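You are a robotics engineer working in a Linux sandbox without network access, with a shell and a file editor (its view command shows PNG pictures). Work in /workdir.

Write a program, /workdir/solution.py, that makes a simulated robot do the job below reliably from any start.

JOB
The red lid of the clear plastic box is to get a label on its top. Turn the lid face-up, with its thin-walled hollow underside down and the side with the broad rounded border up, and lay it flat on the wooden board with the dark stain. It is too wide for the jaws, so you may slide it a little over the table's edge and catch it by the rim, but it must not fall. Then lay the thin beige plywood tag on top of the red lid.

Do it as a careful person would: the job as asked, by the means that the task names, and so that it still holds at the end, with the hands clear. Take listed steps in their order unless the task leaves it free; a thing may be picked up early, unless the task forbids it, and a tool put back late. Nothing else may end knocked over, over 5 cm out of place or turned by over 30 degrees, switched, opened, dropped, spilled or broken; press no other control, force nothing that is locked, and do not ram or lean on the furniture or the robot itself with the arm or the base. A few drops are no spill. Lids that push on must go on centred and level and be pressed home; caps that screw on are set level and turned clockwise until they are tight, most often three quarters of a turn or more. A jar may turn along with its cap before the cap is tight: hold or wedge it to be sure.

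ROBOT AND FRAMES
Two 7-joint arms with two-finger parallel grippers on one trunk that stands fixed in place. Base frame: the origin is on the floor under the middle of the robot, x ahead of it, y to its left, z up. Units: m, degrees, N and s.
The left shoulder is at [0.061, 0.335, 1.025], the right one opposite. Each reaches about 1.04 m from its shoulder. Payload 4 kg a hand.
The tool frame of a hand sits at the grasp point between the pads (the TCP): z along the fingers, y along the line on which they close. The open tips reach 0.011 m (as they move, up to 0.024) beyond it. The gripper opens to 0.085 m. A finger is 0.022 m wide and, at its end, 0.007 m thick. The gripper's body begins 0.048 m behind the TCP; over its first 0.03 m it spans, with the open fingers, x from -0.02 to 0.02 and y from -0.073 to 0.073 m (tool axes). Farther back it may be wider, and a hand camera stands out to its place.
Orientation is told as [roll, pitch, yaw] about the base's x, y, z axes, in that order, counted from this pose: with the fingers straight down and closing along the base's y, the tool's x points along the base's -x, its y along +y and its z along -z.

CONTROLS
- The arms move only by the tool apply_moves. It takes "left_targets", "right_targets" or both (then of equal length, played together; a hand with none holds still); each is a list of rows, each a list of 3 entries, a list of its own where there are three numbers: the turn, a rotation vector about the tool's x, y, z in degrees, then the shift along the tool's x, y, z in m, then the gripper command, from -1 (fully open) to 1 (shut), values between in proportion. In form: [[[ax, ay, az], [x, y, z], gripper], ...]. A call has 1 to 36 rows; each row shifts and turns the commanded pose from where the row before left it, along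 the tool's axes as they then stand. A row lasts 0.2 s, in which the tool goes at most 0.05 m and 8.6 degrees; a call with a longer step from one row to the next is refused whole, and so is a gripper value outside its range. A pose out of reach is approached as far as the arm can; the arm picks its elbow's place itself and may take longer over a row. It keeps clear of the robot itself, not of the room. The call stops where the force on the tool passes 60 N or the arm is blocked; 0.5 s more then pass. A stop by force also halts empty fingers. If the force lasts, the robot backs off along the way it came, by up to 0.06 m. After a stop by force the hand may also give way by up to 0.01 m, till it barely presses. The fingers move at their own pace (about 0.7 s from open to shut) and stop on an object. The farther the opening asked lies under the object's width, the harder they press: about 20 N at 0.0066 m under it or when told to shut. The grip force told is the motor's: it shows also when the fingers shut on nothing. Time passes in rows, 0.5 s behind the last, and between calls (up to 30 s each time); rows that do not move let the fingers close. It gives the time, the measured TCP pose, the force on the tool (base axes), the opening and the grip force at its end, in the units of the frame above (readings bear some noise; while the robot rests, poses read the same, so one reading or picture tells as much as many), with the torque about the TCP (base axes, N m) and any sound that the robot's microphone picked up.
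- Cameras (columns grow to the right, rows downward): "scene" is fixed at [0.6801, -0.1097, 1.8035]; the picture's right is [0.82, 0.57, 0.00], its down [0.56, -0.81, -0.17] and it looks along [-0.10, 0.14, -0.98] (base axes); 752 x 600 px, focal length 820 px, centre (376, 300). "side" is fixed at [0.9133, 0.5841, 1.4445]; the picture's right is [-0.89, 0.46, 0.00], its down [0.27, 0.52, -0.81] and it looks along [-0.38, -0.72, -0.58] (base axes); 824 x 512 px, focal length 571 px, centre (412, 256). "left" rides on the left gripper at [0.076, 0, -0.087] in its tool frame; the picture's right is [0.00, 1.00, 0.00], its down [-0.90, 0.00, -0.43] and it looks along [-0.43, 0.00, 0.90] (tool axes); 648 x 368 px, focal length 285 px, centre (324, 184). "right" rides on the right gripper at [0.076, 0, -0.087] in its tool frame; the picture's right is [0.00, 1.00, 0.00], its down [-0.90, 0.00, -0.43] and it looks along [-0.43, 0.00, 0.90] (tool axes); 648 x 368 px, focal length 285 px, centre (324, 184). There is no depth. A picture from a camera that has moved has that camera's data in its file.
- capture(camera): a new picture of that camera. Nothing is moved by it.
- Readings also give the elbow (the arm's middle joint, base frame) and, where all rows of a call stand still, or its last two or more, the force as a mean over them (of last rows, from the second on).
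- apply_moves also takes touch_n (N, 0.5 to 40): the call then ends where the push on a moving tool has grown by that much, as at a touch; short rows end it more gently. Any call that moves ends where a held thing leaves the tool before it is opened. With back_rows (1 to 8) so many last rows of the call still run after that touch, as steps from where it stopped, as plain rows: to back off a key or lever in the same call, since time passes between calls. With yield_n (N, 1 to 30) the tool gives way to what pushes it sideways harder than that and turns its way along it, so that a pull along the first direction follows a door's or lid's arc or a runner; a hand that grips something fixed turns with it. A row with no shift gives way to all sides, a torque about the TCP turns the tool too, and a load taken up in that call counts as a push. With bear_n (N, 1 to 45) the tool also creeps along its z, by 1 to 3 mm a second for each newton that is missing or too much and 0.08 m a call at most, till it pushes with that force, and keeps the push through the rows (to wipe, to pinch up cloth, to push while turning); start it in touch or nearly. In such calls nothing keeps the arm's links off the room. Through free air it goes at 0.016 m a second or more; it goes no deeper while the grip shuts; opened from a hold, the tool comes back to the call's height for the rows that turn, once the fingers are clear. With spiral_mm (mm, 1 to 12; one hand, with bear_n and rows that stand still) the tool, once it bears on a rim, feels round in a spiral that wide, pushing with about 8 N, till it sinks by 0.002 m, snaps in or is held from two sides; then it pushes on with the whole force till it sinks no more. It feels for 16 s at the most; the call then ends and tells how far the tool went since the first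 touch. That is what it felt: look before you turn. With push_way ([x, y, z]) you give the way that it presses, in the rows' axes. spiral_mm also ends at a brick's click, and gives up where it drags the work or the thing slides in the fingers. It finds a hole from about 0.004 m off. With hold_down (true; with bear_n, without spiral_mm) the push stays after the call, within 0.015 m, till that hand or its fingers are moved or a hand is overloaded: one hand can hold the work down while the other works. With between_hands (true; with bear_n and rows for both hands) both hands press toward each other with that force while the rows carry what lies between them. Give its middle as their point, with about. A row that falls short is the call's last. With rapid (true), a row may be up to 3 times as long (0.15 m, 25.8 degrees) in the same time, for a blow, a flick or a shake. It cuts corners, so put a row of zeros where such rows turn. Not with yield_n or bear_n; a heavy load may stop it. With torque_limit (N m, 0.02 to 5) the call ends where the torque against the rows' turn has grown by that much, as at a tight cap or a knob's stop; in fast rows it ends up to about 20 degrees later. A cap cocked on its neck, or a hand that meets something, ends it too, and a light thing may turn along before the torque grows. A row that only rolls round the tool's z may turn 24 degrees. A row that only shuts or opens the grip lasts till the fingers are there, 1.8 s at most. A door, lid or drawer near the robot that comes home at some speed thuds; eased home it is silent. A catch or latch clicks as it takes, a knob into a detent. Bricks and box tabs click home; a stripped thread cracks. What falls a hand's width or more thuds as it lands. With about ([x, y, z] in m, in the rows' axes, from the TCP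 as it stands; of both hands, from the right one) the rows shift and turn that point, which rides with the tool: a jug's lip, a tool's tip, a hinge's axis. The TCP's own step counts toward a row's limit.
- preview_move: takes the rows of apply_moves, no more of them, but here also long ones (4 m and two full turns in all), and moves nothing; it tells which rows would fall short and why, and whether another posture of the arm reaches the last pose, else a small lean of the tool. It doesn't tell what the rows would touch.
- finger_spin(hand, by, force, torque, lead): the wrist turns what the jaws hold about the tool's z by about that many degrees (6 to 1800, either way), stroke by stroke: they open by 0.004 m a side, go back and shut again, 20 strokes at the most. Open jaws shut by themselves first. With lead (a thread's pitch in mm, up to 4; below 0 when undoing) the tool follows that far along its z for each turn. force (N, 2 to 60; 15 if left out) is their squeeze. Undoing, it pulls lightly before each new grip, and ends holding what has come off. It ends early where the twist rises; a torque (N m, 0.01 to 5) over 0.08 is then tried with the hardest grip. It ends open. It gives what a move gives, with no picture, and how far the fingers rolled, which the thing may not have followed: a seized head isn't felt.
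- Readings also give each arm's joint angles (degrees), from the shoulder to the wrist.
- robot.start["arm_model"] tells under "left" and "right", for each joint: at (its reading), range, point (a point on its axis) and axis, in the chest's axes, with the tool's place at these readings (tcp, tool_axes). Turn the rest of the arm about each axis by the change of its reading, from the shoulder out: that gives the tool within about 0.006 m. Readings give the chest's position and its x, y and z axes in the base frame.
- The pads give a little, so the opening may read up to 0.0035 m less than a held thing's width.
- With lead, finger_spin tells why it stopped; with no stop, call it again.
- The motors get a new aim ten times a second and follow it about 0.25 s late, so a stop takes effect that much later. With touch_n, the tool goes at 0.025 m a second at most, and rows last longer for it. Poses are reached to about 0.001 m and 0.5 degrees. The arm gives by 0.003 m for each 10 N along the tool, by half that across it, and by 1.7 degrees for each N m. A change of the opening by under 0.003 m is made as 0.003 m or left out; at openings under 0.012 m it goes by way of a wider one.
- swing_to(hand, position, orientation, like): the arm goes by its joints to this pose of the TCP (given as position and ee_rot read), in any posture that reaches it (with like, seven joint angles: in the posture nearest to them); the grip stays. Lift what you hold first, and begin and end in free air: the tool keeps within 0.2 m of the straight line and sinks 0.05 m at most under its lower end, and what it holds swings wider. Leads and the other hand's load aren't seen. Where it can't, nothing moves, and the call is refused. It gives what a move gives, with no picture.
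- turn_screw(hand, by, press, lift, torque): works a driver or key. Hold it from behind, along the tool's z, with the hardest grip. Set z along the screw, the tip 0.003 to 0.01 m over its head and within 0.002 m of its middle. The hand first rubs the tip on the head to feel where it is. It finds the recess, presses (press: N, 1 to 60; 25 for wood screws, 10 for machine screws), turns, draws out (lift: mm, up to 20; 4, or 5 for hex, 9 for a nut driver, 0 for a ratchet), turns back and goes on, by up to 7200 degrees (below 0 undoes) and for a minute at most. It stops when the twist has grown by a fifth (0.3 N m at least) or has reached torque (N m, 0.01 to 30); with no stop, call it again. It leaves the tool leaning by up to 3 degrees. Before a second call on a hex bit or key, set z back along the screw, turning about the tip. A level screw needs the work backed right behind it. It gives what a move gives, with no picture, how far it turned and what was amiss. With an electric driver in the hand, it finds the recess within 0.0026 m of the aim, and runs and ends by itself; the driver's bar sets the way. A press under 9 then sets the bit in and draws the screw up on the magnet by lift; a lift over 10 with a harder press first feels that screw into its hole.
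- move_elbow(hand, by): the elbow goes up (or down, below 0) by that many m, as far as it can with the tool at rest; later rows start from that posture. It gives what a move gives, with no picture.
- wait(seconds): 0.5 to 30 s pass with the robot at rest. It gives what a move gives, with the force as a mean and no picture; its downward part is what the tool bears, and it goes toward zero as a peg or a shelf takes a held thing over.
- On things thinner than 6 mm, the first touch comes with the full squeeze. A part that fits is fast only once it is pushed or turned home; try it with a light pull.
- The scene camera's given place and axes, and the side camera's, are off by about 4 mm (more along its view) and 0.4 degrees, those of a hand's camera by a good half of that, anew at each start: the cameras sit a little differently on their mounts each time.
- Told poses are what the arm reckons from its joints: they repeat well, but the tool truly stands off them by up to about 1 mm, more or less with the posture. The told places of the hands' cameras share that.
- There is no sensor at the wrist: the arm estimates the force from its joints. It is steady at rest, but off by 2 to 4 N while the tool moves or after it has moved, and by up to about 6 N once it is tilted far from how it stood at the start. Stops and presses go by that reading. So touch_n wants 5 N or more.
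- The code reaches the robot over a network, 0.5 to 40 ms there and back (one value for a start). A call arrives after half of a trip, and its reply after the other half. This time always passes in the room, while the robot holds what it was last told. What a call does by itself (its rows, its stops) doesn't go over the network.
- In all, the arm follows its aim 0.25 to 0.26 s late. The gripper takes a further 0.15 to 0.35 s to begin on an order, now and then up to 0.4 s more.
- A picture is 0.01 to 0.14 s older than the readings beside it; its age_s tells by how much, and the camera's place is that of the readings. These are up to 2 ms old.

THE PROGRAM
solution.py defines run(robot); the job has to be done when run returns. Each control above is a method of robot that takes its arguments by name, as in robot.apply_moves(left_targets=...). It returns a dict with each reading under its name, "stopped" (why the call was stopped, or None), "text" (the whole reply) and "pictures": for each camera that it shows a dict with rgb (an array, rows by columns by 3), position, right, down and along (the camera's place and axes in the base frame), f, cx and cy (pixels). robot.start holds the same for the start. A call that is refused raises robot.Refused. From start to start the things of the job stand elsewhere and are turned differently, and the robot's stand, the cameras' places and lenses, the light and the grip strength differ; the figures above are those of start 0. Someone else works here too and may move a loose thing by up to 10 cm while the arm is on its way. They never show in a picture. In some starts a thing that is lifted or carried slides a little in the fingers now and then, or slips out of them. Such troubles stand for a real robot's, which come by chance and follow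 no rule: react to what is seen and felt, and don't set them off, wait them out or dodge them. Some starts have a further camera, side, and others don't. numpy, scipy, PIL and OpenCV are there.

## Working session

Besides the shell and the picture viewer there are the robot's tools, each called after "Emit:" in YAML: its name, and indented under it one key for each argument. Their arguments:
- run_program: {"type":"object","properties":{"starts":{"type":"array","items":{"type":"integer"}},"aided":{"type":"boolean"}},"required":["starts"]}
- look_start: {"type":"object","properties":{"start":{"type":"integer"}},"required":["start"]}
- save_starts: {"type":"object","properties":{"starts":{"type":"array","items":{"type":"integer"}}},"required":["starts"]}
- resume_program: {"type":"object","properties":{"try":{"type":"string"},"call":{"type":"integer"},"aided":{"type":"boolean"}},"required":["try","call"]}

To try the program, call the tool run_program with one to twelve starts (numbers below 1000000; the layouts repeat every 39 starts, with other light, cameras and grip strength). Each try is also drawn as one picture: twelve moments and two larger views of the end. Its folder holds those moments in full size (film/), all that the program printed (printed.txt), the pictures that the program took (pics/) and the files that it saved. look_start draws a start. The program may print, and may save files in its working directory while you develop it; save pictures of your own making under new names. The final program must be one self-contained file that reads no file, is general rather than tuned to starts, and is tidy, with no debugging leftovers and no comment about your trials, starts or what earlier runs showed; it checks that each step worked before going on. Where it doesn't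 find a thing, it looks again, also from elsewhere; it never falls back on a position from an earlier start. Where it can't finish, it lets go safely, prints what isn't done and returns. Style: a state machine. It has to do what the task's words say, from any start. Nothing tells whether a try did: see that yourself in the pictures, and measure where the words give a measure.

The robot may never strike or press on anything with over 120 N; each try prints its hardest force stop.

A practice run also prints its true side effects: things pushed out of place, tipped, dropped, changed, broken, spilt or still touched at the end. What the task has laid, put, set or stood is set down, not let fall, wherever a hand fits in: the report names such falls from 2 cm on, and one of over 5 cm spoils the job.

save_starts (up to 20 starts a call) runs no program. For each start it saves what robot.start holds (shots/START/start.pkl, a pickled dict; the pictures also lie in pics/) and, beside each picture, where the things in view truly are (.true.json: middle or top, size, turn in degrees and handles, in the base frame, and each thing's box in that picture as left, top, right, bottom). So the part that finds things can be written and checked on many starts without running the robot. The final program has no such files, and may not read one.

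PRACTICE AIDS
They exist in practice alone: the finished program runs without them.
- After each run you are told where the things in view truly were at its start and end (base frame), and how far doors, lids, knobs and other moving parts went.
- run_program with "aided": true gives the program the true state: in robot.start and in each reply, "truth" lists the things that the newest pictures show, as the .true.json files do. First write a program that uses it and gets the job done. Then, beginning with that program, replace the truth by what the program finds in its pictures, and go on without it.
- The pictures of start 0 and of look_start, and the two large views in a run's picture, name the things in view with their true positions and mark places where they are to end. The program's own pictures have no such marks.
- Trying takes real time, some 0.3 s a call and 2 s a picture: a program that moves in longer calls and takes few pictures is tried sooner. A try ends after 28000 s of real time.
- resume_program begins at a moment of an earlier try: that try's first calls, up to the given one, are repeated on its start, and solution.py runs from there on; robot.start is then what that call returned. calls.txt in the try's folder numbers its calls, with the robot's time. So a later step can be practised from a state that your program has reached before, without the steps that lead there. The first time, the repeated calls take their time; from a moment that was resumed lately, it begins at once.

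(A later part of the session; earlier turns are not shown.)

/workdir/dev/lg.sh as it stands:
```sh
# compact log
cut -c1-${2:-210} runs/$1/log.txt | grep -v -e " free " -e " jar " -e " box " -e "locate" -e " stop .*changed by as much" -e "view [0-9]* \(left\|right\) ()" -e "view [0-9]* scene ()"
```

Emit:
run_program:
  starts: [80,82,85,87,91,95,98,99,101,102,107,108]
  aided: true

```text
start 80: the program ran to its end; ended at 155 s after 89 calls; force stops 0; side effects: none; picture: runs/026_start80/film.png
truly, at the start (base frame, m): lid middle [0.753, -0.099, 0.768], turned -92.0 degrees; brown wooden board middle [0.508, 0.165, 0.767], turned -45.0 degrees; plywood tag middle [0.77, 0.093, 0.761], turned 139.0 degrees; lidded box middle [0.584, -0.168, 0.79], turned 127.0 degrees
truly, at the end (base frame, m): lid middle [0.51, 0.159, 0.782], turned -71.0 degrees; brown wooden board middle [0.508, 0.165, 0.767], turned -45.0 degrees; plywood tag middle [0.51, 0.157, 0.788], turned 109.0 degrees; lidded box middle [0.584, -0.168, 0.79], turned 127.0 degrees
truly, parts that move: block pair turns from 0 (shut) to 16 (open) degrees: 0 at the start, 0 to 0 on the way, 0 at the end; block pair turns from 0 (shut) to 16 (open) degrees: 0 at the start, 0 to 0 on the way, 0 at the end; block pair turns from 0 (shut) to 16 (open) degrees: -0 at the start, -0 to -0 on the way, -0 at the end; block pair turns from 0 (shut) to 16 (open) degrees: 0 at the start, 0 to 0 on the way, 0 at the end; left table drawer slides from 0 (shut) to 300 (open) mm: 0 at the start, 0 to 0 on the way, 0 at the end; block pair turns from 0 (shut) to 16 (open) degrees: -0 at the start, -0 to -0 on the way, -0 at the end; block pair turns from 0 (shut) to 16 (open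) degrees: 0 at the start, 0 to 0 on the way, 0 at the end; block pair turns from 0 (shut) to 16 (open) degrees: -0 at the start, -0 to -0 on the way, -0 at the end
TEST CASE A
PINCH_LID: the lid is not in the right hand
Done: the lid lies face-up on the board and the tag lies on the lid.

start 82: the program ran to its end; ended at 166 s after 90 calls; force stops 0; side effects: none; picture: runs/026_start82/film.png
truly, at the start (base frame, m): lid middle [0.753, -0.15, 0.768], turned -92.0 degrees; brown wooden board middle [0.596, 0.243, 0.767], turned -168.0 degrees; plywood tag middle [0.723, 0.049, 0.761], turned -41.0 degrees
truly, at the end (base frame, m): lid middle [0.594, 0.239, 0.782], turned -50.0 degrees; brown wooden board middle [0.596, 0.243, 0.767], turned -168.0 degrees; plywood tag middle [0.594, 0.237, 0.788], turned -50.0 degrees
truly, parts that move: block pair turns from 0 (shut) to 16 (open) degrees: 0 at the start, 0 to 0 on the way, 0 at the end; block pair turns from 0 (shut) to 16 (open) degrees: 0 at the start, 0 to 0 on the way, 0 at the end; block pair turns from 0 (shut) to 16 (open) degrees: -0 at the start, -0 to -0 on the way, -0 at the end; block pair turns from 0 (shut) to 16 (open) degrees: 0 at the start, 0 to 0 on the way, 0 at the end; left table drawer slides from 0 (shut) to 300 (open) mm: 0 at the start, 0 to 0 on the way, 0 at the end; block pair turns from 0 (shut) to 16 (open) degrees: -0 at the start, -0 to -0 on the way, -0 at the end; block pair turns from 0 (shut) to 16 (open) degrees: 0 at the start, 0 to 0 on the way, 0 at the end; block pair turns from 0 (shut) to 16 (open) degrees: -0 at the start, -0 to -0 on the way, -0 at the end
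TEST CASE B
PINCH_LID: the lid is not in the right hand
Done: the lid lies face-up on the board and the tag lies on the lid.

start 85: the program ran to its end; ended at 238 s after 129 calls; force stops 0; side effects: none; picture: runs/026_start85/film.png
truly, at the start (base frame, m): lid middle [0.803, -0.1, 0.768], turned -92.0 degrees; brown wooden board middle [0.54, 0.065, 0.767], turned 159.0 degrees; plywood tag middle [0.85, 0.074, 0.761], turned -49.0 degrees
truly, at the end (base frame, m): lid middle [0.537, 0.057, 0.782], turned -72.0 degrees; brown wooden board middle [0.54, 0.065, 0.767], turned 159.0 degrees; plywood tag middle [0.538, 0.057, 0.788], turned -72.0 degrees; lidded box middle [0.66, -0.56, 0.79], turned -125.0 degrees
truly, parts that move: left table drawer slides from 0 (shut) to 300 (open) mm: 0 at the start, 0 to 0 on the way, 0 at the end; block pair turns from 0 (shut) to 16 (open) degrees: 0 at the start, 0 to 0 on the way, 0 at the end; block pair turns from 0 (shut) to 16 (open) degrees: 0 at the start, 0 to 0 on the way, 0 at the end; block pair turns from 0 (shut) to 16 (open) degrees: 0.1 at the start, 0.1 to 0.1 on the way, 0.1 at the end; block pair turns from 0 (shut) to 16 (open) degrees: 0.1 at the start, 0.1 to 0.1 on the way, 0.1 at the end; block pair turns from 0 (shut) to 16 (open) degrees: 0.1 at the start, 0.1 to 0.1 on the way, 0.1 at the end; block pair turns from 0 (shut) to 16 (open) degrees: 0 at the start, 0 to 0 on the way, 0 at the end; block pair turns from 0 (shut) to 16 (open) degrees: 0.1 at the start, 0.1 to 0.1 on the way, 0.1 at the end
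TEST CASE C
PINCH_LID: the lid is not in the right hand
SURVEY: the board is not to be seen
PICK_TAG: the tag is not in the left hand
Done: the lid lies face-up on the board and the tag lies on the lid.

start 87: the program ran to its end; ended at 111 s after 66 calls; force stops 0; side effects: lidded box/cap was dropped, not set down; picture: runs/026_start87/film.png
truly, at the start (base frame, m): lid middle [0.803, -0.1, 0.768], turned -92.0 degrees; brown wooden board middle [0.633, 0.154, 0.767], turned -162.0 degrees; plywood tag middle [0.824, 0.059, 0.761], turned 142.0 degrees; lidded box middle [0.604, -0.261, 0.79], turned -29.0 degrees
truly, at the end (base frame, m): lid middle [0.656, 0.157, 0.782], turned -141.0 degrees; brown wooden board middle [0.633, 0.154, 0.767], turned -162.0 degrees; plywood tag middle [0.658, 0.156, 0.788], turned -140.0 degrees; lidded box middle [0.604, -0.261, 0.79], turned -29.0 degrees
truly, parts that move: right table drawer slides from 0 (shut) to 300 (open) mm: 0 at the start, 0 to 0 on the way, 0 at the end; block pair turns from 0 (shut) to 16 (open) degrees: 0.1 at the start, 0.1 to 0.1 on the way, 0.1 at the end; block pair turns from 0 (shut) to 16 (open) degrees: 0.1 at the start, 0.1 to 0.1 on the way, 0.1 at the end; block pair turns from 0 (shut) to 16 (open) degrees: 0 at the start, 0 to 0 on the way, 0 at the end; block pair turns from 0 (shut) to 16 (open) degrees: 0.1 at the start, 0.1 to 0.1 on the way, 0.1 at the end; block pair turns from 0 (shut) to 16 (open) degrees: 0 at the start, 0 to 0 on the way, 0 at the end; block pair turns from 0 (shut) to 16 (open) degrees: 0.1 at the start, 0.1 to 0.1 on the way, 0.1 at the end; block pair turns from 0 (shut) to 16 (open) degrees: 0 at the start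, 0 to 0 on the way, 0 at the end
TEST CASE D
Done: the lid lies face-up on the board and the tag lies on the lid.

start 91: the program ran to its end; ended at 199 s after 107 calls; force stops 0; side effects: none; picture: runs/026_start91/film.png
truly, at the start (base frame, m): lid middle [0.753, -0.1, 0.768], turned -92.0 degrees; brown wooden board middle [0.509, 0.247, 0.767], turned 34.0 degrees; plywood tag middle [0.817, 0.068, 0.761], turned -67.0 degrees
truly, at the end (base frame, m): lid middle [0.51, 0.249, 0.782], turned -117.0 degrees; brown wooden board middle [0.509, 0.247, 0.767], turned 34.0 degrees; plywood tag middle [0.509, 0.247, 0.788], turned -117.0 degrees; lidded box middle [0.473, -0.504, 0.79], turned -99.0 degrees
truly, parts that move: right table drawer slides from 0 (shut) to 300 (open) mm: 0 at the start, 0 to 0 on the way, 0 at the end; block pair turns from 0 (shut) to 16 (open) degrees: 0.1 at the start, 0.1 to 0.1 on the way, 0.1 at the end; block pair turns from 0 (shut) to 16 (open) degrees: 0.1 at the start, 0.1 to 0.1 on the way, 0.1 at the end; block pair turns from 0 (shut) to 16 (open) degrees: 0 at the start, 0 to 0 on the way, 0 at the end; block pair turns from 0 (shut) to 16 (open) degrees: 0.1 at the start, 0.1 to 0.1 on the way, 0.1 at the end; block pair turns from 0 (shut) to 16 (open) degrees: 0 at the start, 0 to 0 on the way, 0 at the end; block pair turns from 0 (shut) to 16 (open) degrees: 0.1 at the start, 0.1 to 0.1 on the way, 0.1 at the end; block pair turns from 0 (shut) to 16 (open) degrees: 0 at the start, 0 to 0 on the way, 0 at the end
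TEST CASE E
TURN_LID: the lid is not in the right hand
Done: the lid lies face-up on the board and the tag lies on the lid.

start 95: the program ran to its end; ended at 122 s after 69 calls; force stops 0; side effects: none; picture: runs/026_start95/film.png
truly, at the start (base frame, m): lid middle [0.803, -0.05, 0.768], turned -92.0 degrees; brown wooden board middle [0.58, 0.099, 0.767], turned 43.0 degrees; plywood tag middle [0.758, 0.08, 0.761], turned 168.0 degrees
truly, at the end (base frame, m): lid middle [0.587, 0.102, 0.782], turned -113.0 degrees; brown wooden board middle [0.58, 0.099, 0.767], turned 43.0 degrees; plywood tag middle [0.589, 0.103, 0.788], turned -113.0 degrees
truly, parts that move: block pair turns from 0 (shut) to 16 (open) degrees: 0 at the start, 0 to 0 on the way, 0 at the end; block pair turns from 0 (shut) to 16 (open) degrees: 0 at the start, 0 to 0 on the way, 0 at the end; block pair turns from 0 (shut) to 16 (open) degrees: 0 at the start, 0 to 0 on the way, 0 at the end; left table drawer slides from 0 (shut) to 300 (open) mm: 0 at the start, 0 to 0 on the way, 0 at the end; block pair turns from 0 (shut) to 16 (open) degrees: -0 at the start, -0 to -0 on the way, -0 at the end; block pair turns from 0 (shut) to 16 (open) degrees: 0 at the start, 0 to 0 on the way, 0 at the end; block pair turns from 0 (shut) to 16 (open) degrees: -0 at the start, -0 to -0 on the way, -0 at the end; block pair turns from 0 (shut) to 16 (open) degrees: -0 at the start, -0 to -0 on the way, -0 at the end
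TEST CASE F
SET_LID_DOWN: the lid is not in the left hand
Done: the lid lies face-up on the board and the tag lies on the lid.

start 98: the program ran to its end; ended at 171 s after 98 calls; force stops 0; side effects: none; picture: runs/026_start98/film.png
truly, at the start (base frame, m): lid middle [0.703, -0.1, 0.768], turned -92.0 degrees; brown wooden board middle [0.492, -0.07, 0.767], turned 109.0 degrees; plywood tag middle [0.689, 0.068, 0.761], turned 44.0 degrees; lidded box middle [0.583, -0.328, 0.79], turned -14.0 degrees
truly, at the end (base frame, m): lid middle [0.491, -0.072, 0.782], turned -98.0 degrees; brown wooden board middle [0.492, -0.07, 0.767], turned 109.0 degrees; plywood tag middle [0.492, -0.074, 0.788], turned -99.0 degrees; lid middle [0.81, -0.1, 0.927], turned -90.0 degrees; lidded box middle [0.583, -0.328, 0.79], turned -14.0 degrees; cut length of line middle [0.713, 0.213, 0.76]
truly, parts that move: block pair turns from 0 (shut) to 16 (open) degrees: 0 at the start, 0 to 0 on the way, 0 at the end; block pair turns from 0 (shut) to 16 (open) degrees: 0 at the start, 0 to 0 on the way, 0 at the end; block pair turns from 0 (shut) to 16 (open) degrees: 0 at the start, 0 to 0 on the way, 0 at the end; block pair turns from 0 (shut) to 16 (open) degrees: -0 at the start, -0 to -0 on the way, -0 at the end; block pair turns from 0 (shut) to 16 (open) degrees: 0 at the start, 0 to 0 on the way, 0 at the end; block pair turns from 0 (shut) to 16 (open) degrees: -0 at the start, -0 to -0 on the way, -0 at the end; block pair turns from 0 (shut) to 16 (open) degrees: -0 at the start, -0 to -0 on the way, -0 at the end; block pair turns from 0 (shut) to 16 (open) degrees: -0 at the start, -0 to -0 on the way, -0 at the end
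TEST CASE G
PICK_TAG: the tag is not in the right hand
PICK_TAG: the tag is not in the right hand
Done: the lid lies face-up on the board and the tag lies on the lid.

start 99: the program ran to its end; ended at 344 s after 197 calls; force stops 0; side effects: none; picture: runs/026_start99/film.png
truly, at the start (base frame, m): lid middle [0.803, -0.1, 0.768], turned -92.0 degrees; brown wooden board middle [0.615, 0.195, 0.767], turned -60.0 degrees; plywood tag middle [0.771, 0.096, 0.761], turned -92.0 degrees
truly, at the end (base frame, m): lid middle [0.608, 0.187, 0.782], turned -91.0 degrees; brown wooden board middle [0.611, 0.187, 0.767], turned -66.0 degrees; plywood tag middle [0.607, 0.186, 0.788], turned -90.0 degrees; lidded box middle [0.663, -0.532, 0.79], turned -92.0 degrees
truly, parts that move: block pair turns from 0 (shut) to 16 (open) degrees: 0 at the start, 0 to 0 on the way, 0 at the end; block pair turns from 0 (shut) to 16 (open) degrees: 0 at the start, 0 to 0 on the way, 0 at the end; left table drawer slides from 0 (shut) to 300 (open) mm: 0 at the start, 0 to 0 on the way, 0 at the end; block pair turns from 0 (shut) to 16 (open) degrees: 0 at the start, 0 to 0 on the way, 0 at the end; block pair turns from 0 (shut) to 16 (open) degrees: -0 at the start, -0 to -0 on the way, -0 at the end; block pair turns from 0 (shut) to 16 (open) degrees: -0 at the start, -0 to -0 on the way, -0 at the end; block pair turns from 0 (shut) to 16 (open) degrees: 0 at the start, 0 to 0 on the way, 0 at the end; block pair turns from 0 (shut) to 16 (open) degrees: -0 at the start, -0 to -0 on the way, -0 at the end
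TEST CASE H
LAY_TAG: the tag is not in the left hand
PICK_TAG: the touch did not come where it was expected
PICK_TAG: the touch did not come where it was expected
PICK_TAG: the touch did not come where it was expected
PICK_TAG: the touch did not come where it was expected
PICK_TAG: the touch did not come where it was expected
PICK_TAG: the touch did not come where it was expected
SHIFT_LID: the left arm finds no free way
PICK_TAG: the touch did not come where it was expected
Done: the lid lies face-up on the board and the tag lies on the lid.

start 101: the program ran to its end; ended at 149 s after 78 calls; force stops 0; side effects: none; picture: runs/026_start101/film.png
truly, at the start (base frame, m): lid middle [0.753, -0.1, 0.768], turned -92.0 degrees; brown wooden board middle [0.482, 0.045, 0.767], turned -178.0 degrees; plywood tag middle [0.733, 0.063, 0.761], turned 178.0 degrees; lidded box middle [0.54, -0.28, 0.79], turned 155.0 degrees
truly, at the end (base frame, m): lid middle [0.487, 0.029, 0.782], turned -121.0 degrees; brown wooden board middle [0.482, 0.045, 0.767], turned -178.0 degrees; plywood tag middle [0.487, 0.025, 0.788], turned 59.0 degrees; lidded box middle [0.54, -0.28, 0.79], turned 155.0 degrees
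truly, parts that move: block pair turns from 0 (shut) to 16 (open) degrees: 0 at the start, 0 to 0 on the way, 0 at the end; block pair turns from 0 (shut) to 16 (open) degrees: 0 at the start, 0 to 0 on the way, 0 at the end; block pair turns from 0 (shut) to 16 (open) degrees: -0 at the start, -0 to -0 on the way, -0 at the end; block pair turns from 0 (shut) to 16 (open) degrees: 0 at the start, 0 to 0 on the way, 0 at the end; left table drawer slides from 0 (shut) to 300 (open) mm: 0 at the start, 0 to 0 on the way, 0 at the end; block pair turns from 0 (shut) to 16 (open) degrees: -0 at the start, -0 to -0 on the way, -0 at the end; block pair turns from 0 (shut) to 16 (open) degrees: 0 at the start, 0 to 0 on the way, 0 at the end; block pair turns from 0 (shut) to 16 (open) degrees: -0 at the start, -0 to -0 on the way, -0 at the end
TEST CASE I
PICK_TAG: the tag is not in the right hand
LAY_TAG: the tag is not in the left hand
Done: the lid lies face-up on the board and the tag lies on the lid.

start 102: the program ran to its end; ended at 175 s after 92 calls; force stops 0; side effects: none; picture: runs/026_start102/film.png
truly, at the start (base frame, m): lid middle [0.803, -0.05, 0.768], turned -92.0 degrees; brown wooden board middle [0.564, 0.269, 0.767], turned -142.0 degrees; plywood tag middle [0.859, 0.092, 0.761], turned -23.0 degrees
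truly, at the end (base frame, m): lid middle [0.568, 0.268, 0.782], turned -117.0 degrees; brown wooden board middle [0.564, 0.269, 0.767], turned -142.0 degrees; plywood tag middle [0.568, 0.263, 0.788], turned 63.0 degrees; lidded box middle [0.625, -0.097, 0.79], turned -22.0 degrees
truly, parts that move: right table drawer slides from 0 (shut) to 300 (open) mm: 0 at the start, 0 to 0 on the way, 0 at the end; block pair turns from 0 (shut) to 16 (open) degrees: 0.1 at the start, 0.1 to 0.1 on the way, 0.1 at the end; block pair turns from 0 (shut) to 16 (open) degrees: 0.1 at the start, 0.1 to 0.1 on the way, 0.1 at the end; block pair turns from 0 (shut) to 16 (open) degrees: 0.1 at the start, 0.1 to 0.1 on the way, 0.1 at the end; block pair turns from 0 (shut) to 16 (open) degrees: 0 at the start, 0 to 0 on the way, 0 at the end; block pair turns from 0 (shut) to 16 (open) degrees: 0.1 at the start, 0.1 to 0.1 on the way, 0.1 at the end; block pair turns from 0 (shut) to 16 (open) degrees: 0 at the start, 0 to 0 on the way, 0 at the end; block pair turns from 0 (shut) to 16 (open) degrees: -1.5 at the start, -1.5 to -1.5 on the way, -1.5 at the end
TEST CASE J
HAND_OVER: forced
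HAND_OVER: forced
HAND_OVER: forced
Done: the lid lies face-up on the board and the tag lies on the lid.

start 107: the program ran to its end; ended at 148 s after 82 calls; force stops 0; side effects: none; picture: runs/026_start107/film.png
truly, at the start (base frame, m): lid middle [0.753, -0.05, 0.768], turned -92.0 degrees; brown wooden board middle [0.567, 0.077, 0.767], turned -145.0 degrees; plywood tag middle [0.76, 0.135, 0.761], turned 117.0 degrees
truly, at the end (base frame, m): lid middle [0.564, 0.075, 0.782], turned -120.0 degrees; brown wooden board middle [0.567, 0.077, 0.767], turned -145.0 degrees; plywood tag middle [0.564, 0.075, 0.788], turned 60.0 degrees; lidded box middle [0.676, -0.536, 0.79], turned 33.0 degrees
truly, parts that move: block pair turns from 0 (shut) to 16 (open) degrees: 0 at the start, 0 to 0 on the way, 0 at the end; block pair turns from 0 (shut) to 16 (open) degrees: 0 at the start, 0 to 0 on the way, 0 at the end; block pair turns from 0 (shut) to 16 (open) degrees: 0 at the start, 0 to 0 on the way, 0 at the end; block pair turns from 0 (shut) to 16 (open) degrees: -0 at the start, -0 to -0 on the way, -0 at the end; left table drawer slides from 0 (shut) to 300 (open) mm: 0 at the start, 0 to 0 on the way, 0 at the end; block pair turns from 0 (shut) to 16 (open) degrees: 0 at the start, 0 to 0 on the way, 0 at the end; block pair turns from 0 (shut) to 16 (open) degrees: -0 at the start, -0 to -0 on the way, -0 at the end; block pair turns from 0 (shut) to 16 (open) degrees: 0.1 at the start, 0.1 to 0.1 on the way, 0.1 at the end
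TEST CASE K
SET_LID_DOWN: forced
SET_LID_DOWN: forced
SET_LID_DOWN: forced
Done: the lid lies face-up on the board and the tag lies on the lid.

start 108: the program ran to its end; ended at 157 s after 96 calls; force stops 0; side effects: none; picture: runs/026_start108/film.png
truly, at the start (base frame, m): lid middle [0.703, -0.1, 0.768], turned -92.0 degrees; brown wooden board middle [0.531, 0.2, 0.767], turned 34.0 degrees; plywood tag middle [0.682, 0.092, 0.761], turned 168.0 degrees; lidded box middle [0.517, -0.411, 0.79], turned -77.0 degrees; lid middle [0.81, -0.1, 0.927], turned -90.0 degrees
truly, at the end (base frame, m): lid middle [0.532, 0.2, 0.782], turned -118.0 degrees; brown wooden board middle [0.531, 0.2, 0.767], turned 34.0 degrees; plywood tag middle [0.53, 0.196, 0.788], turned -117.0 degrees; lidded box middle [0.517, -0.411, 0.79], turned -77.0 degrees; lid middle [0.81, -0.1, 0.927], turned -90.0 degrees
truly, parts that move: block pair turns from 0 (shut) to 16 (open) degrees: 0.1 at the start, 0.1 to 0.1 on the way, 0.1 at the end; block pair turns from 0 (shut) to 16 (open) degrees: 0.1 at the start, 0.1 to 0.1 on the way, 0.1 at the end; block pair turns from 0 (shut) to 16 (open) degrees: 0.1 at the start, 0.1 to 0.1 on the way, 0.1 at the end; block pair turns from 0 (shut) to 16 (open) degrees: 0 at the start, 0 to 0 on the way, 0 at the end; block pair turns from 0 (shut) to 16 (open) degrees: 0.1 at the start, 0.1 to 0.1 on the way, 0.1 at the end; block pair turns from 0 (shut) to 16 (open) degrees: 0 at the start, 0 to 0 on the way, 0 at the end; block pair turns from 0 (shut) to 16 (open) degrees: 0 at the start, 0 to 0 on the way, 0 at the end; block pair turns from 0 (shut) to 16 (open) degrees: 0.1 at the start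, 0.1 to 0.1 on the way, 0.1 at the end
TEST CASE L
LAY_TAG: forced
LAY_TAG: forced
LAY_TAG: forced
PICK_TAG: the tag is not in the left hand
Done: the lid lies face-up on the board and the tag lies on the lid.
```

```bash
cd /workdir; sh dev/lg.sh 026_start87 200 | grep -v "view .* \(left\|right\)" | sed -n '/STATE HAND_OVER/,/STATE PICK_TAG/p'; cat runs/026_start87/calls.txt | sed -n 15,40p | tr '\n' ';'
```

```text
 31.7 STATE HAND_OVER
 31.7   view 6 scene ((lid,(0.601,-0.02,0.907),-110,180),(brown,(0.633,0.154,0.767),-162,0),(plywo,(0.824,0.059,0.761),142,0))
 31.7 hold [0.6004 -0.0170 0.9075 yaw -109.9 tilt 179.5] (0.00317,0.3931)
 35.7 take lid 0.0164 43.8
 39.3 STATE TURN_LID
 49.4 DROPPED
 55.5 STATE SET_LID_DOWN
 55.5   view 8 scene ((lid,(0.582,-0.047,0.978),-108,63),(brown,(0.633,0.154,0.767),-162,0),(plywo,(0.824,0.059,0.761),142,0))
 55.5 hold None False
 55.5 spot board [0.6323 0.1468 0.7670 yaw 17.5 tilt 0.0]
 55.5 route right 0.06 direct [0.5672 0.0882 0.8371 yaw -48.0 tilt 108.0]
 58.2   view 10 scene ((lid,(0.621,0.147,0.933),-137,45),(brown,(0.633,0.154,0.767),-162,0),(plywo,(0.824,0.059,0.761),142,0))
 58.2 hold None False
 58.2 spot board [0.6333 0.1459 0.7670 yaw 17.5 tilt 0.0]
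 71.5 STATE SURVEY
 75.9   view 11 scene ((lid,(0.655,0.159,0.782),-140,0),(brown,(0.633,0.154,0.767),-162,0),(plywo,(0.824,0.059,0.761),142,0))
 75.9 spot lid [0.6577 0.1573 0.7685 yaw 39.7 tilt 0.0]
 75.9 spot board [0.6362 0.1499 0.7670 yaw 17.6 tilt 0.0]
 75.9 spot lid [0.6554 0.1551 0.7825 yaw 39.7 tilt 0.0]
 75.9 lid offset [0.0192, 0.0052]
 75.9 spot tag [0.8235 0.0545 0.7615 yaw 142.1 tilt 0.0]
 75.9 spot tag [0.8242 0.0546 0.7615 yaw 142.1 tilt 0.0]
 75.9 STATE PICK_TAG
15 29.0 s apply_moves;16 31.7 s apply_moves;17 31.7 s capture;18 31.7 s capture;19 32.7 s apply_moves;20 34.2 s apply_moves;21 35.7 s apply_moves;22 37.0 s apply_moves;23 39.3 s apply_moves;24 45.6 s apply_moves;25 47.1 s apply_moves;26 47.9 s apply_moves;27 49.4 s apply_moves;28 55.5 s apply_moves;29 55.5 s capture;30 55.5 s capture;31 58.2 s apply_moves;32 58.2 s capture;33 58.2 s capture;34 59.3 s apply_moves;35 63.2 s apply_moves;36 64.9 s apply_moves;37 67.2 s apply_moves;38 70.2 s apply_moves;39 71.5 s apply_moves;40 75.9 s apply_moves;
```

View /workdir/runs/026_start87/film.png

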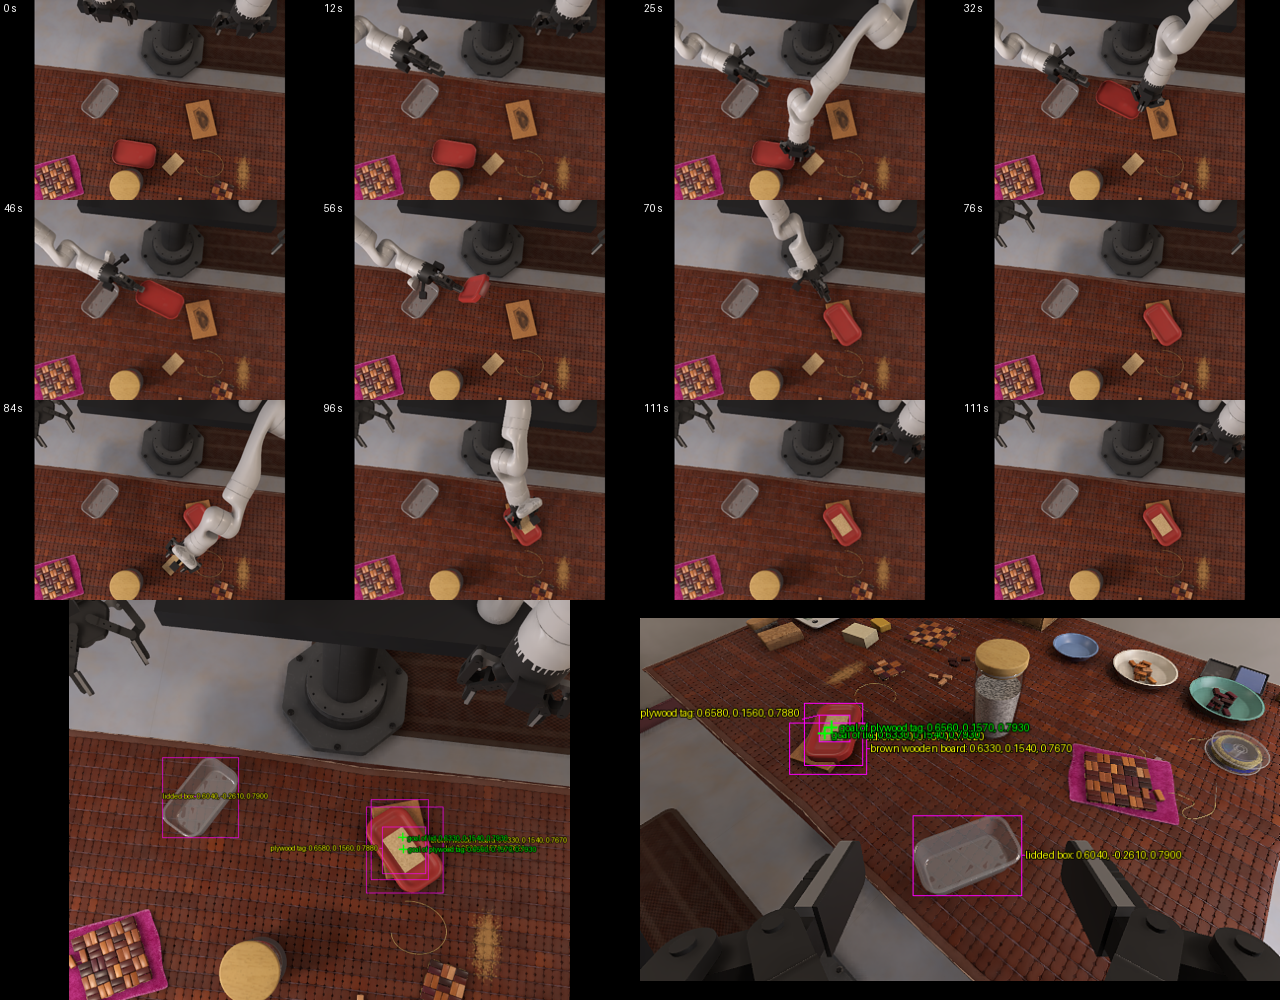

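```bash
cd /workdir; sh dev/lg.sh 026_start99 200 | grep -v "view .* \(left\|right\)" | sed -n '/DROPPED/,$p' | grep -v "spot \(lid\|board\)\|STATE \(RECOVER\|SURVEY\)\|swing\|costs" | sed 's/view [0-9]* scene//' | cut -c1-170 | head -64; echo; sh dev/lg.sh 026_start85 200 | grep -v "view .* \(left\|right\)" | sed -n '/DROPPED/,/STATE PINCH/p' | cut -c1-170 | head -40
```

```text
 92.2 DROPPED
 92.2 PRINT LAY_TAG: the tag is not in the left hand
 97.8    ((lid,(0.615,0.191,0.782),-85,0),(brown,(0.615,0.195,0.767),-60,0),(plywo,(0.704,0.146,0.772),-70,15))
 97.8 lid offset [-0.0027, -0.0023]
 97.8 spot tag [0.7028 0.1416 0.7699 yaw 109.1 tilt 13.6]
 97.8 STATE PICK_TAG
 97.8 route left 2.81  [0.7085 0.1255 0.7869 yaw -62.7 tilt 150.7]
105.2    ((lid,(0.615,0.191,0.782),-85,0),(brown,(0.615,0.195,0.767),-60,0),(plywo,(0.704,0.146,0.772),-70,15))
105.2 spot tag [0.7025 0.1476 0.7699 yaw 109.6 tilt 14.6]
110.2 touch short -0.0054
111.1 PRINT PICK_TAG: the touch did not come where it was expected
116.0    ((lid,(0.615,0.191,0.782),-85,0),(brown,(0.615,0.195,0.767),-60,0),(plywo,(0.704,0.146,0.772),-70,15))
116.0 lid offset [-0.0031, -0.0019]
116.0 spot tag [0.7025 0.1414 0.7699 yaw 109.1 tilt 13.6]
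116.0 STATE PICK_TAG
116.0 route left 2.94  [0.7016 0.1444 0.7887 yaw -59.6 tilt 140.9]
123.1    ((lid,(0.615,0.191,0.782),-85,0),(brown,(0.615,0.195,0.767),-60,0),(plywo,(0.704,0.146,0.772),-70,15))
123.1 spot tag [0.7042 0.1443 0.7698 yaw 109.3 tilt 14.0]
127.4 touch short 0.0039
128.3 PRINT PICK_TAG: the touch did not come where it was expected
132.9    ((lid,(0.612,0.194,0.782),-85,0),(brown,(0.615,0.195,0.767),-60,0),(plywo,(0.704,0.146,0.772),-70,15))
132.9 lid offset [-0.0054, -0.0002]
132.9 spot tag [0.7024 0.1466 0.7699 yaw 108.8 tilt 14.6]
132.9 spot tag [0.7027 0.1474 0.7696 yaw 109.1 tilt 15.1]
132.9 STATE PICK_TAG
132.9 STATE DRAG_TAG
132.9 drag [-0.0, -0.1, 0.0]
132.9 route left 1.01  [0.7181 0.1680 0.7939 yaw 9.1 tilt 165.0]
150.6    ((lid,(0.612,0.194,0.782),-85,0),(brown,(0.615,0.195,0.767),-60,0),(plywo,(0.704,0.146,0.772),-70,15))
150.6 spot tag [0.7006 0.1447 0.7701 yaw 111.4 tilt 13.3]
155.4 touch short -0.0011
164.0    ((lid,(0.609,0.187,0.782),-91,0),(brown,(0.611,0.187,0.767),-66,0),(plywo,(0.693,0.111,0.77),-91,11))
164.0 lid offset [-0.0064, -0.0022]
164.0 spot tag [0.6904 0.1082 0.7694 yaw 88.9 tilt 11.7]
164.0 spot tag [0.6909 0.1086 0.7694 yaw 88.5 tilt 11.7]
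164.0 STATE PICK_TAG
164.0 route left 1.89  [0.6910 0.1095 0.7883 yaw 95.0 tilt 150.4]
173.5    ((lid,(0.609,0.187,0.782),-91,0),(brown,(0.611,0.187,0.767),-66,0),(plywo,(0.693,0.111,0.77),-91,11))
173.5 spot tag [0.6928 0.1027 0.7693 yaw 88.9 tilt 10.9]
178.8 touch short -0.0069
179.7 PRINT PICK_TAG: the touch did not come where it was expected
186.0    ((lid,(0.609,0.187,0.782),-91,0),(brown,(0.611,0.187,0.767),-66,0),(plywo,(0.693,0.111,0.77),-91,11))
186.0 lid offset [-0.0068, -0.0023]
186.0 spot tag [0.6904 0.1082 0.7695 yaw 88.9 tilt 11.5]
186.0 spot tag [0.6908 0.1085 0.7694 yaw 88.5 tilt 11.7]
186.0 STATE PICK_TAG
186.0 route left 1.78  [0.6909 0.1094 0.7883 yaw -84.9 tilt 150.4]
196.1    ((lid,(0.609,0.187,0.782),-91,0),(brown,(0.611,0.187,0.767),-66,0),(plywo,(0.693,0.111,0.77),-91,11))
196.1 spot tag [0.6925 0.1112 0.7694 yaw 89.0 tilt 13.0]
201.2 touch short -0.0068
202.1 PRINT PICK_TAG: the touch did not come where it was expected
212.4    ((lid,(0.608,0.187,0.782),-91,0),(brown,(0.611,0.187,0.767),-66,0),(plywo,(0.693,0.111,0.77),-91,11))
212.4 lid offset [-0.0072, -0.0029]
212.4 spot tag [0.6927 0.1096 0.7695 yaw 89.0 tilt 11.5]
212.4 spot tag [0.6931 0.1098 0.7694 yaw 88.5 tilt 11.7]
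212.4 STATE PICK_TAG
212.4 route left 2.27  [0.6926 0.0912 0.7857 yaw -86.9 tilt 160.3]
221.3    ((lid,(0.608,0.187,0.782),-91,0),(brown,(0.611,0.187,0.767),-66,0),(plywo,(0.693,0.111,0.77),-91,11))
221.3 spot tag [0.6922 0.1119 0.7697 yaw 89.3 tilt 12.2]
226.4 touch short -0.0056
227.3 PRINT PICK_TAG: the touch did not come where it was expected
234.6    ((lid,(0.608,0.187,0.782),-91,0),(brown,(0.611,0.187,0.767),-66,0),(plywo,(0.693,0.111,0.77),-91,11))
234.6 lid offset [-0.0072, -0.0021]
234.6 spot tag [0.6903 0.1086 0.7695 yaw 88.9 tilt 11.5]

 36.0 DROPPED
 36.0 PRINT PINCH_LID: the lid is not in the right hand
 36.0 STATE RECOVER
 39.9 STATE SURVEY
 50.0   view 5 scene ((lid,(0.61,0.024,0.779),-75,171),(brown,(0.54,0.065,0.767),159,0),(plywo,(0.85,0.074,0.761),-49,0))
 50.0 spot lid [0.6160 0.0219 0.7685 yaw 104.4 tilt 0.0]
 58.5 swing left [-1.0, 2.0, -2.0, -1.0, 2.0, 1.0, -1.0]
101.1 PRINT SURVEY: the board is not to be seen
101.1 STATE RECOVER
101.1 STATE SURVEY
101.1   view 14 scene ((lid,(0.61,0.024,0.779),-75,171),(brown,(0.54,0.065,0.767),159,0),(plywo,(0.85,0.074,0.761),-49,0))
101.1 spot lid [0.6167 0.0229 0.7685 yaw 104.1 tilt 0.0]
101.1 spot board [0.5435 0.0641 0.7670 yaw 159.2 tilt 0.0]
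101.1 spot lid [0.6127 0.0250 0.7774 yaw 104.5 tilt 8.0]
113.1 spot lid [0.6138 0.0249 0.7774 yaw 105.0 tilt 8.0]
113.1 rim contrast 0.3265
113.1 STATE PINCH_LID
```

View /workdir/runs/026_start99/film.png

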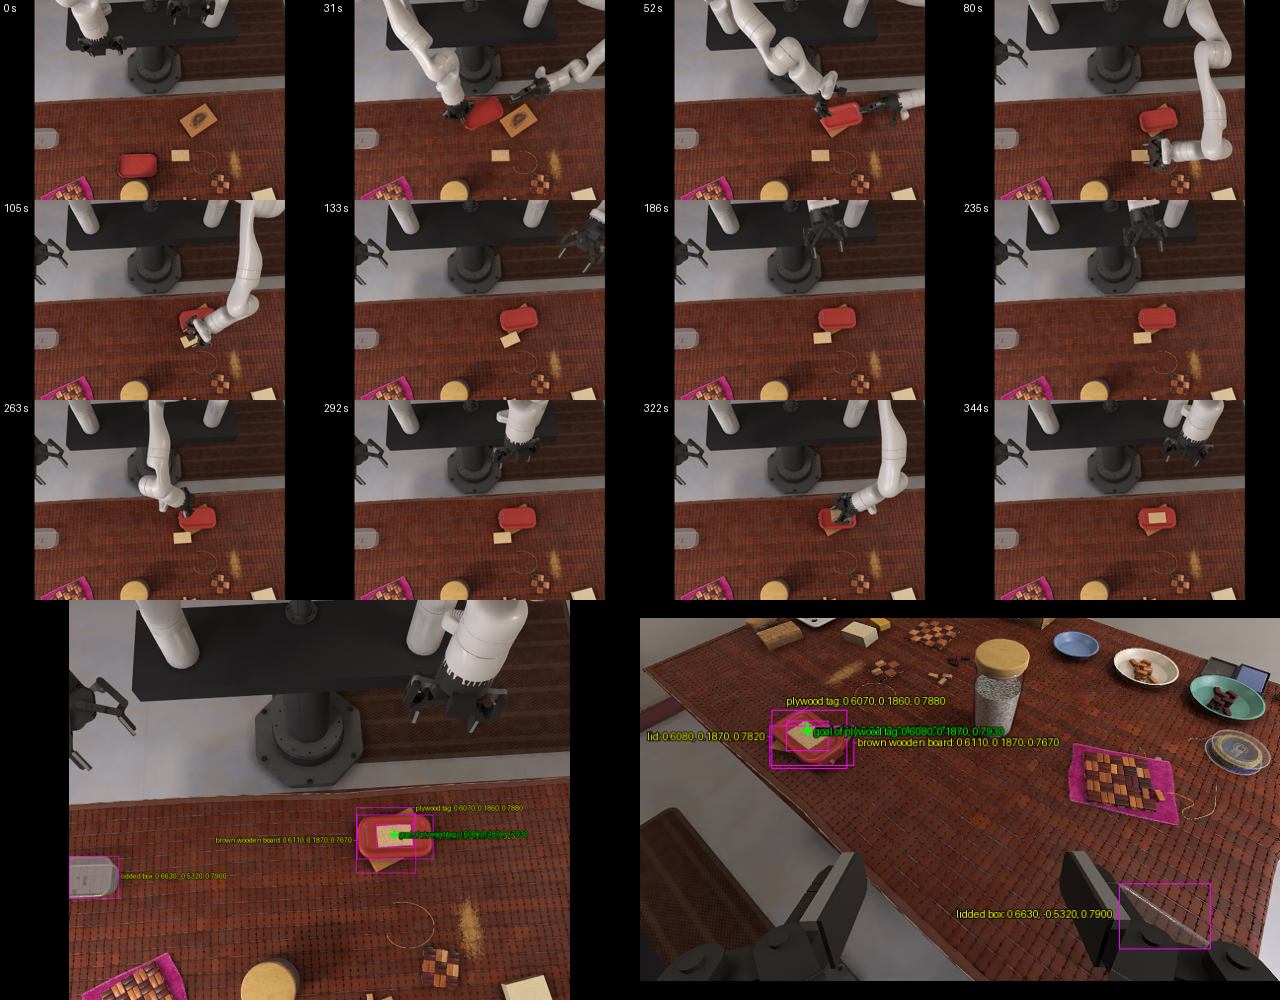

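```bash
cd /workdir; ls; wc -l src/*; cat build.sh; cat src/a_geom.py
```

```text
build.sh
dev
mont.py
ov.py
ov2.py
pics
runs
shots
solution.py
src
src_014
src_020
start0
v
  127 src/a_geom.py
  269 src/b_vision.py
  224 src/c_plan.py
  215 src/d_routes.py
  167 src/e_arm.py
  445 src/f_job.py
   33 src/z_debug.py
 1480 total
cd /workdir; cat src/[a-f]_*.py src/z_debug.py $1 > solution.py; python -c "import solution"
"""Turn the red lid face-up, lay it on the stained board and lay the plywood tag on it.

One hand lifts the lid by its thin wall and passes it to the other, which turns it over and
sets it down. The tag is then pinched by its edges and laid into the lid's recess.

Poses are 4 x 4 matrices in the base frame; lengths are in metres, angles in degrees.
"""
import math
from collections import Counter
from dataclasses import dataclass, replace
from enum import Enum, auto
from itertools import product

import cv2
import numpy as np
from scipy.optimize import linprog
from scipy.spatial.transform import Rotation

# ------------------------------------------------------------------ geometry

X, Y, Z = np.eye(3)
TABLE = 0.76
FINGERS_DOWN = np.diag([-1.0, 1.0, -1.0])


def unit(vector):
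    return np.asarray(vector, float) / (np.linalg.norm(vector) + 1e-12)


def pose_of(position=(0, 0, 0), axes=np.eye(3)):
    pose = np.eye(4)
    pose[:3, :3], pose[:3, 3] = axes, position
    return pose


def turn(axis, degrees):
    return pose_of(axes=cv2.Rodrigues(unit(axis) * math.radians(degrees))[0])


def shifted(pose, offset):
    return pose_of(pose[:3, 3] + offset, pose[:3, :3])


def frame(position, z, y):
    """The pose whose z axis is z and whose y axis is as near to y as can be."""
    z = unit(z)
    y = unit(y - z * (y @ z))
    return pose_of(position, np.column_stack([np.cross(y, z), y, z]))


def transform(pose, points):
    return np.asarray(points) @ pose[:3, :3].T + pose[:3, 3]


def level(vector):
    return unit([vector[0], vector[1], 0.0])


def heading_of(vector):
    return math.degrees(math.atan2(vector[1], vector[0]))


def tilt_of(pose):
    """How far a flat thing is from lying level, whichever face is up."""
    return math.degrees(math.acos(min(1.0, abs(pose[2, 2]))))


def gap(a, b):
    """The distance and the angle between two poses."""
    angle = Rotation.from_matrix(a[:3, :3].T @ b[:3, :3]).magnitude()
    return np.linalg.norm(a[:3, 3] - b[:3, 3]), math.degrees(angle)


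def near(a, b, distance, degrees):
    apart, angle = gap(a, b)
    return apart < distance and angle < degrees


@dataclass(frozen=True)
class Shape:
    """An upright block with rounded corners; x is its long axis, the origin its middle."""
    name: str
    length: float
    width: float
    height: float
    corner: float

    def outline(self, z=0.0, grow=0.0):
        points = []
        for quarter, (sx, sy) in enumerate([(1, 1), (-1, 1), (-1, -1), (1, -1)]):
            for angle in np.radians(90 * quarter + np.linspace(0, 90, 7)):
                radius = self.corner + max(grow, -self.corner)
                points.append([sx * (self.length / 2 + grow - radius) + radius * math.cos(angle),
                               sy * (self.width / 2 + grow - radius) + radius * math.sin(angle), z])
        return np.array(points)

    def rim(self, z=0.0, grow=0.0, density=20):
        """The outline with points filled in along it."""
        corners = self.outline(z, grow)
        return np.linspace(corners, np.roll(corners, 1, 0), density, axis=1).reshape(-1, 3)

    def inset(self, pose, points):
        """How far the points lie inside the outline of the block standing at pose, whatever their height."""
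        local = np.abs((points - pose[:3, 3]) @ pose[:3, :2])
        side = local - [self.length / 2 - self.corner, self.width / 2 - self.corner]
        return self.corner - np.linalg.norm(np.maximum(side, 0), axis=-1) - np.minimum(side.max(-1), 0)

    def distance(self, pose, points):
        """Signed distance of points from the block standing at pose."""
        side = -self.inset(pose, points)
        above = np.abs((points - pose[:3, 3]) @ pose[:3, 2]) - self.height / 2
        return np.hypot(np.maximum(side, 0), np.maximum(above, 0)) + np.minimum(np.maximum(side, above), 0)

    def resting(self, x, y, yaw, floor=TABLE):
        return pose_of([x, y, floor + self.height / 2]) @ turn(Z, yaw)


LID = Shape("lid", 0.168, 0.098, 0.017, 0.030)
BOARD = Shape("board", 0.150, 0.100, 0.014, 0.001)
TAG = Shape("tag", 0.080, 0.050, 0.003, 0.001)
BOX = Shape("box", 0.162, 0.090, 0.061, 0.025)
JAR = Shape("jar", 0.104, 0.104, 0.180, 0.052)
LID_WALL = 0.0027
LID_HOLLOW = 0.010
LID_BORDER = 0.010
LID_RECESS = 0.0037
```

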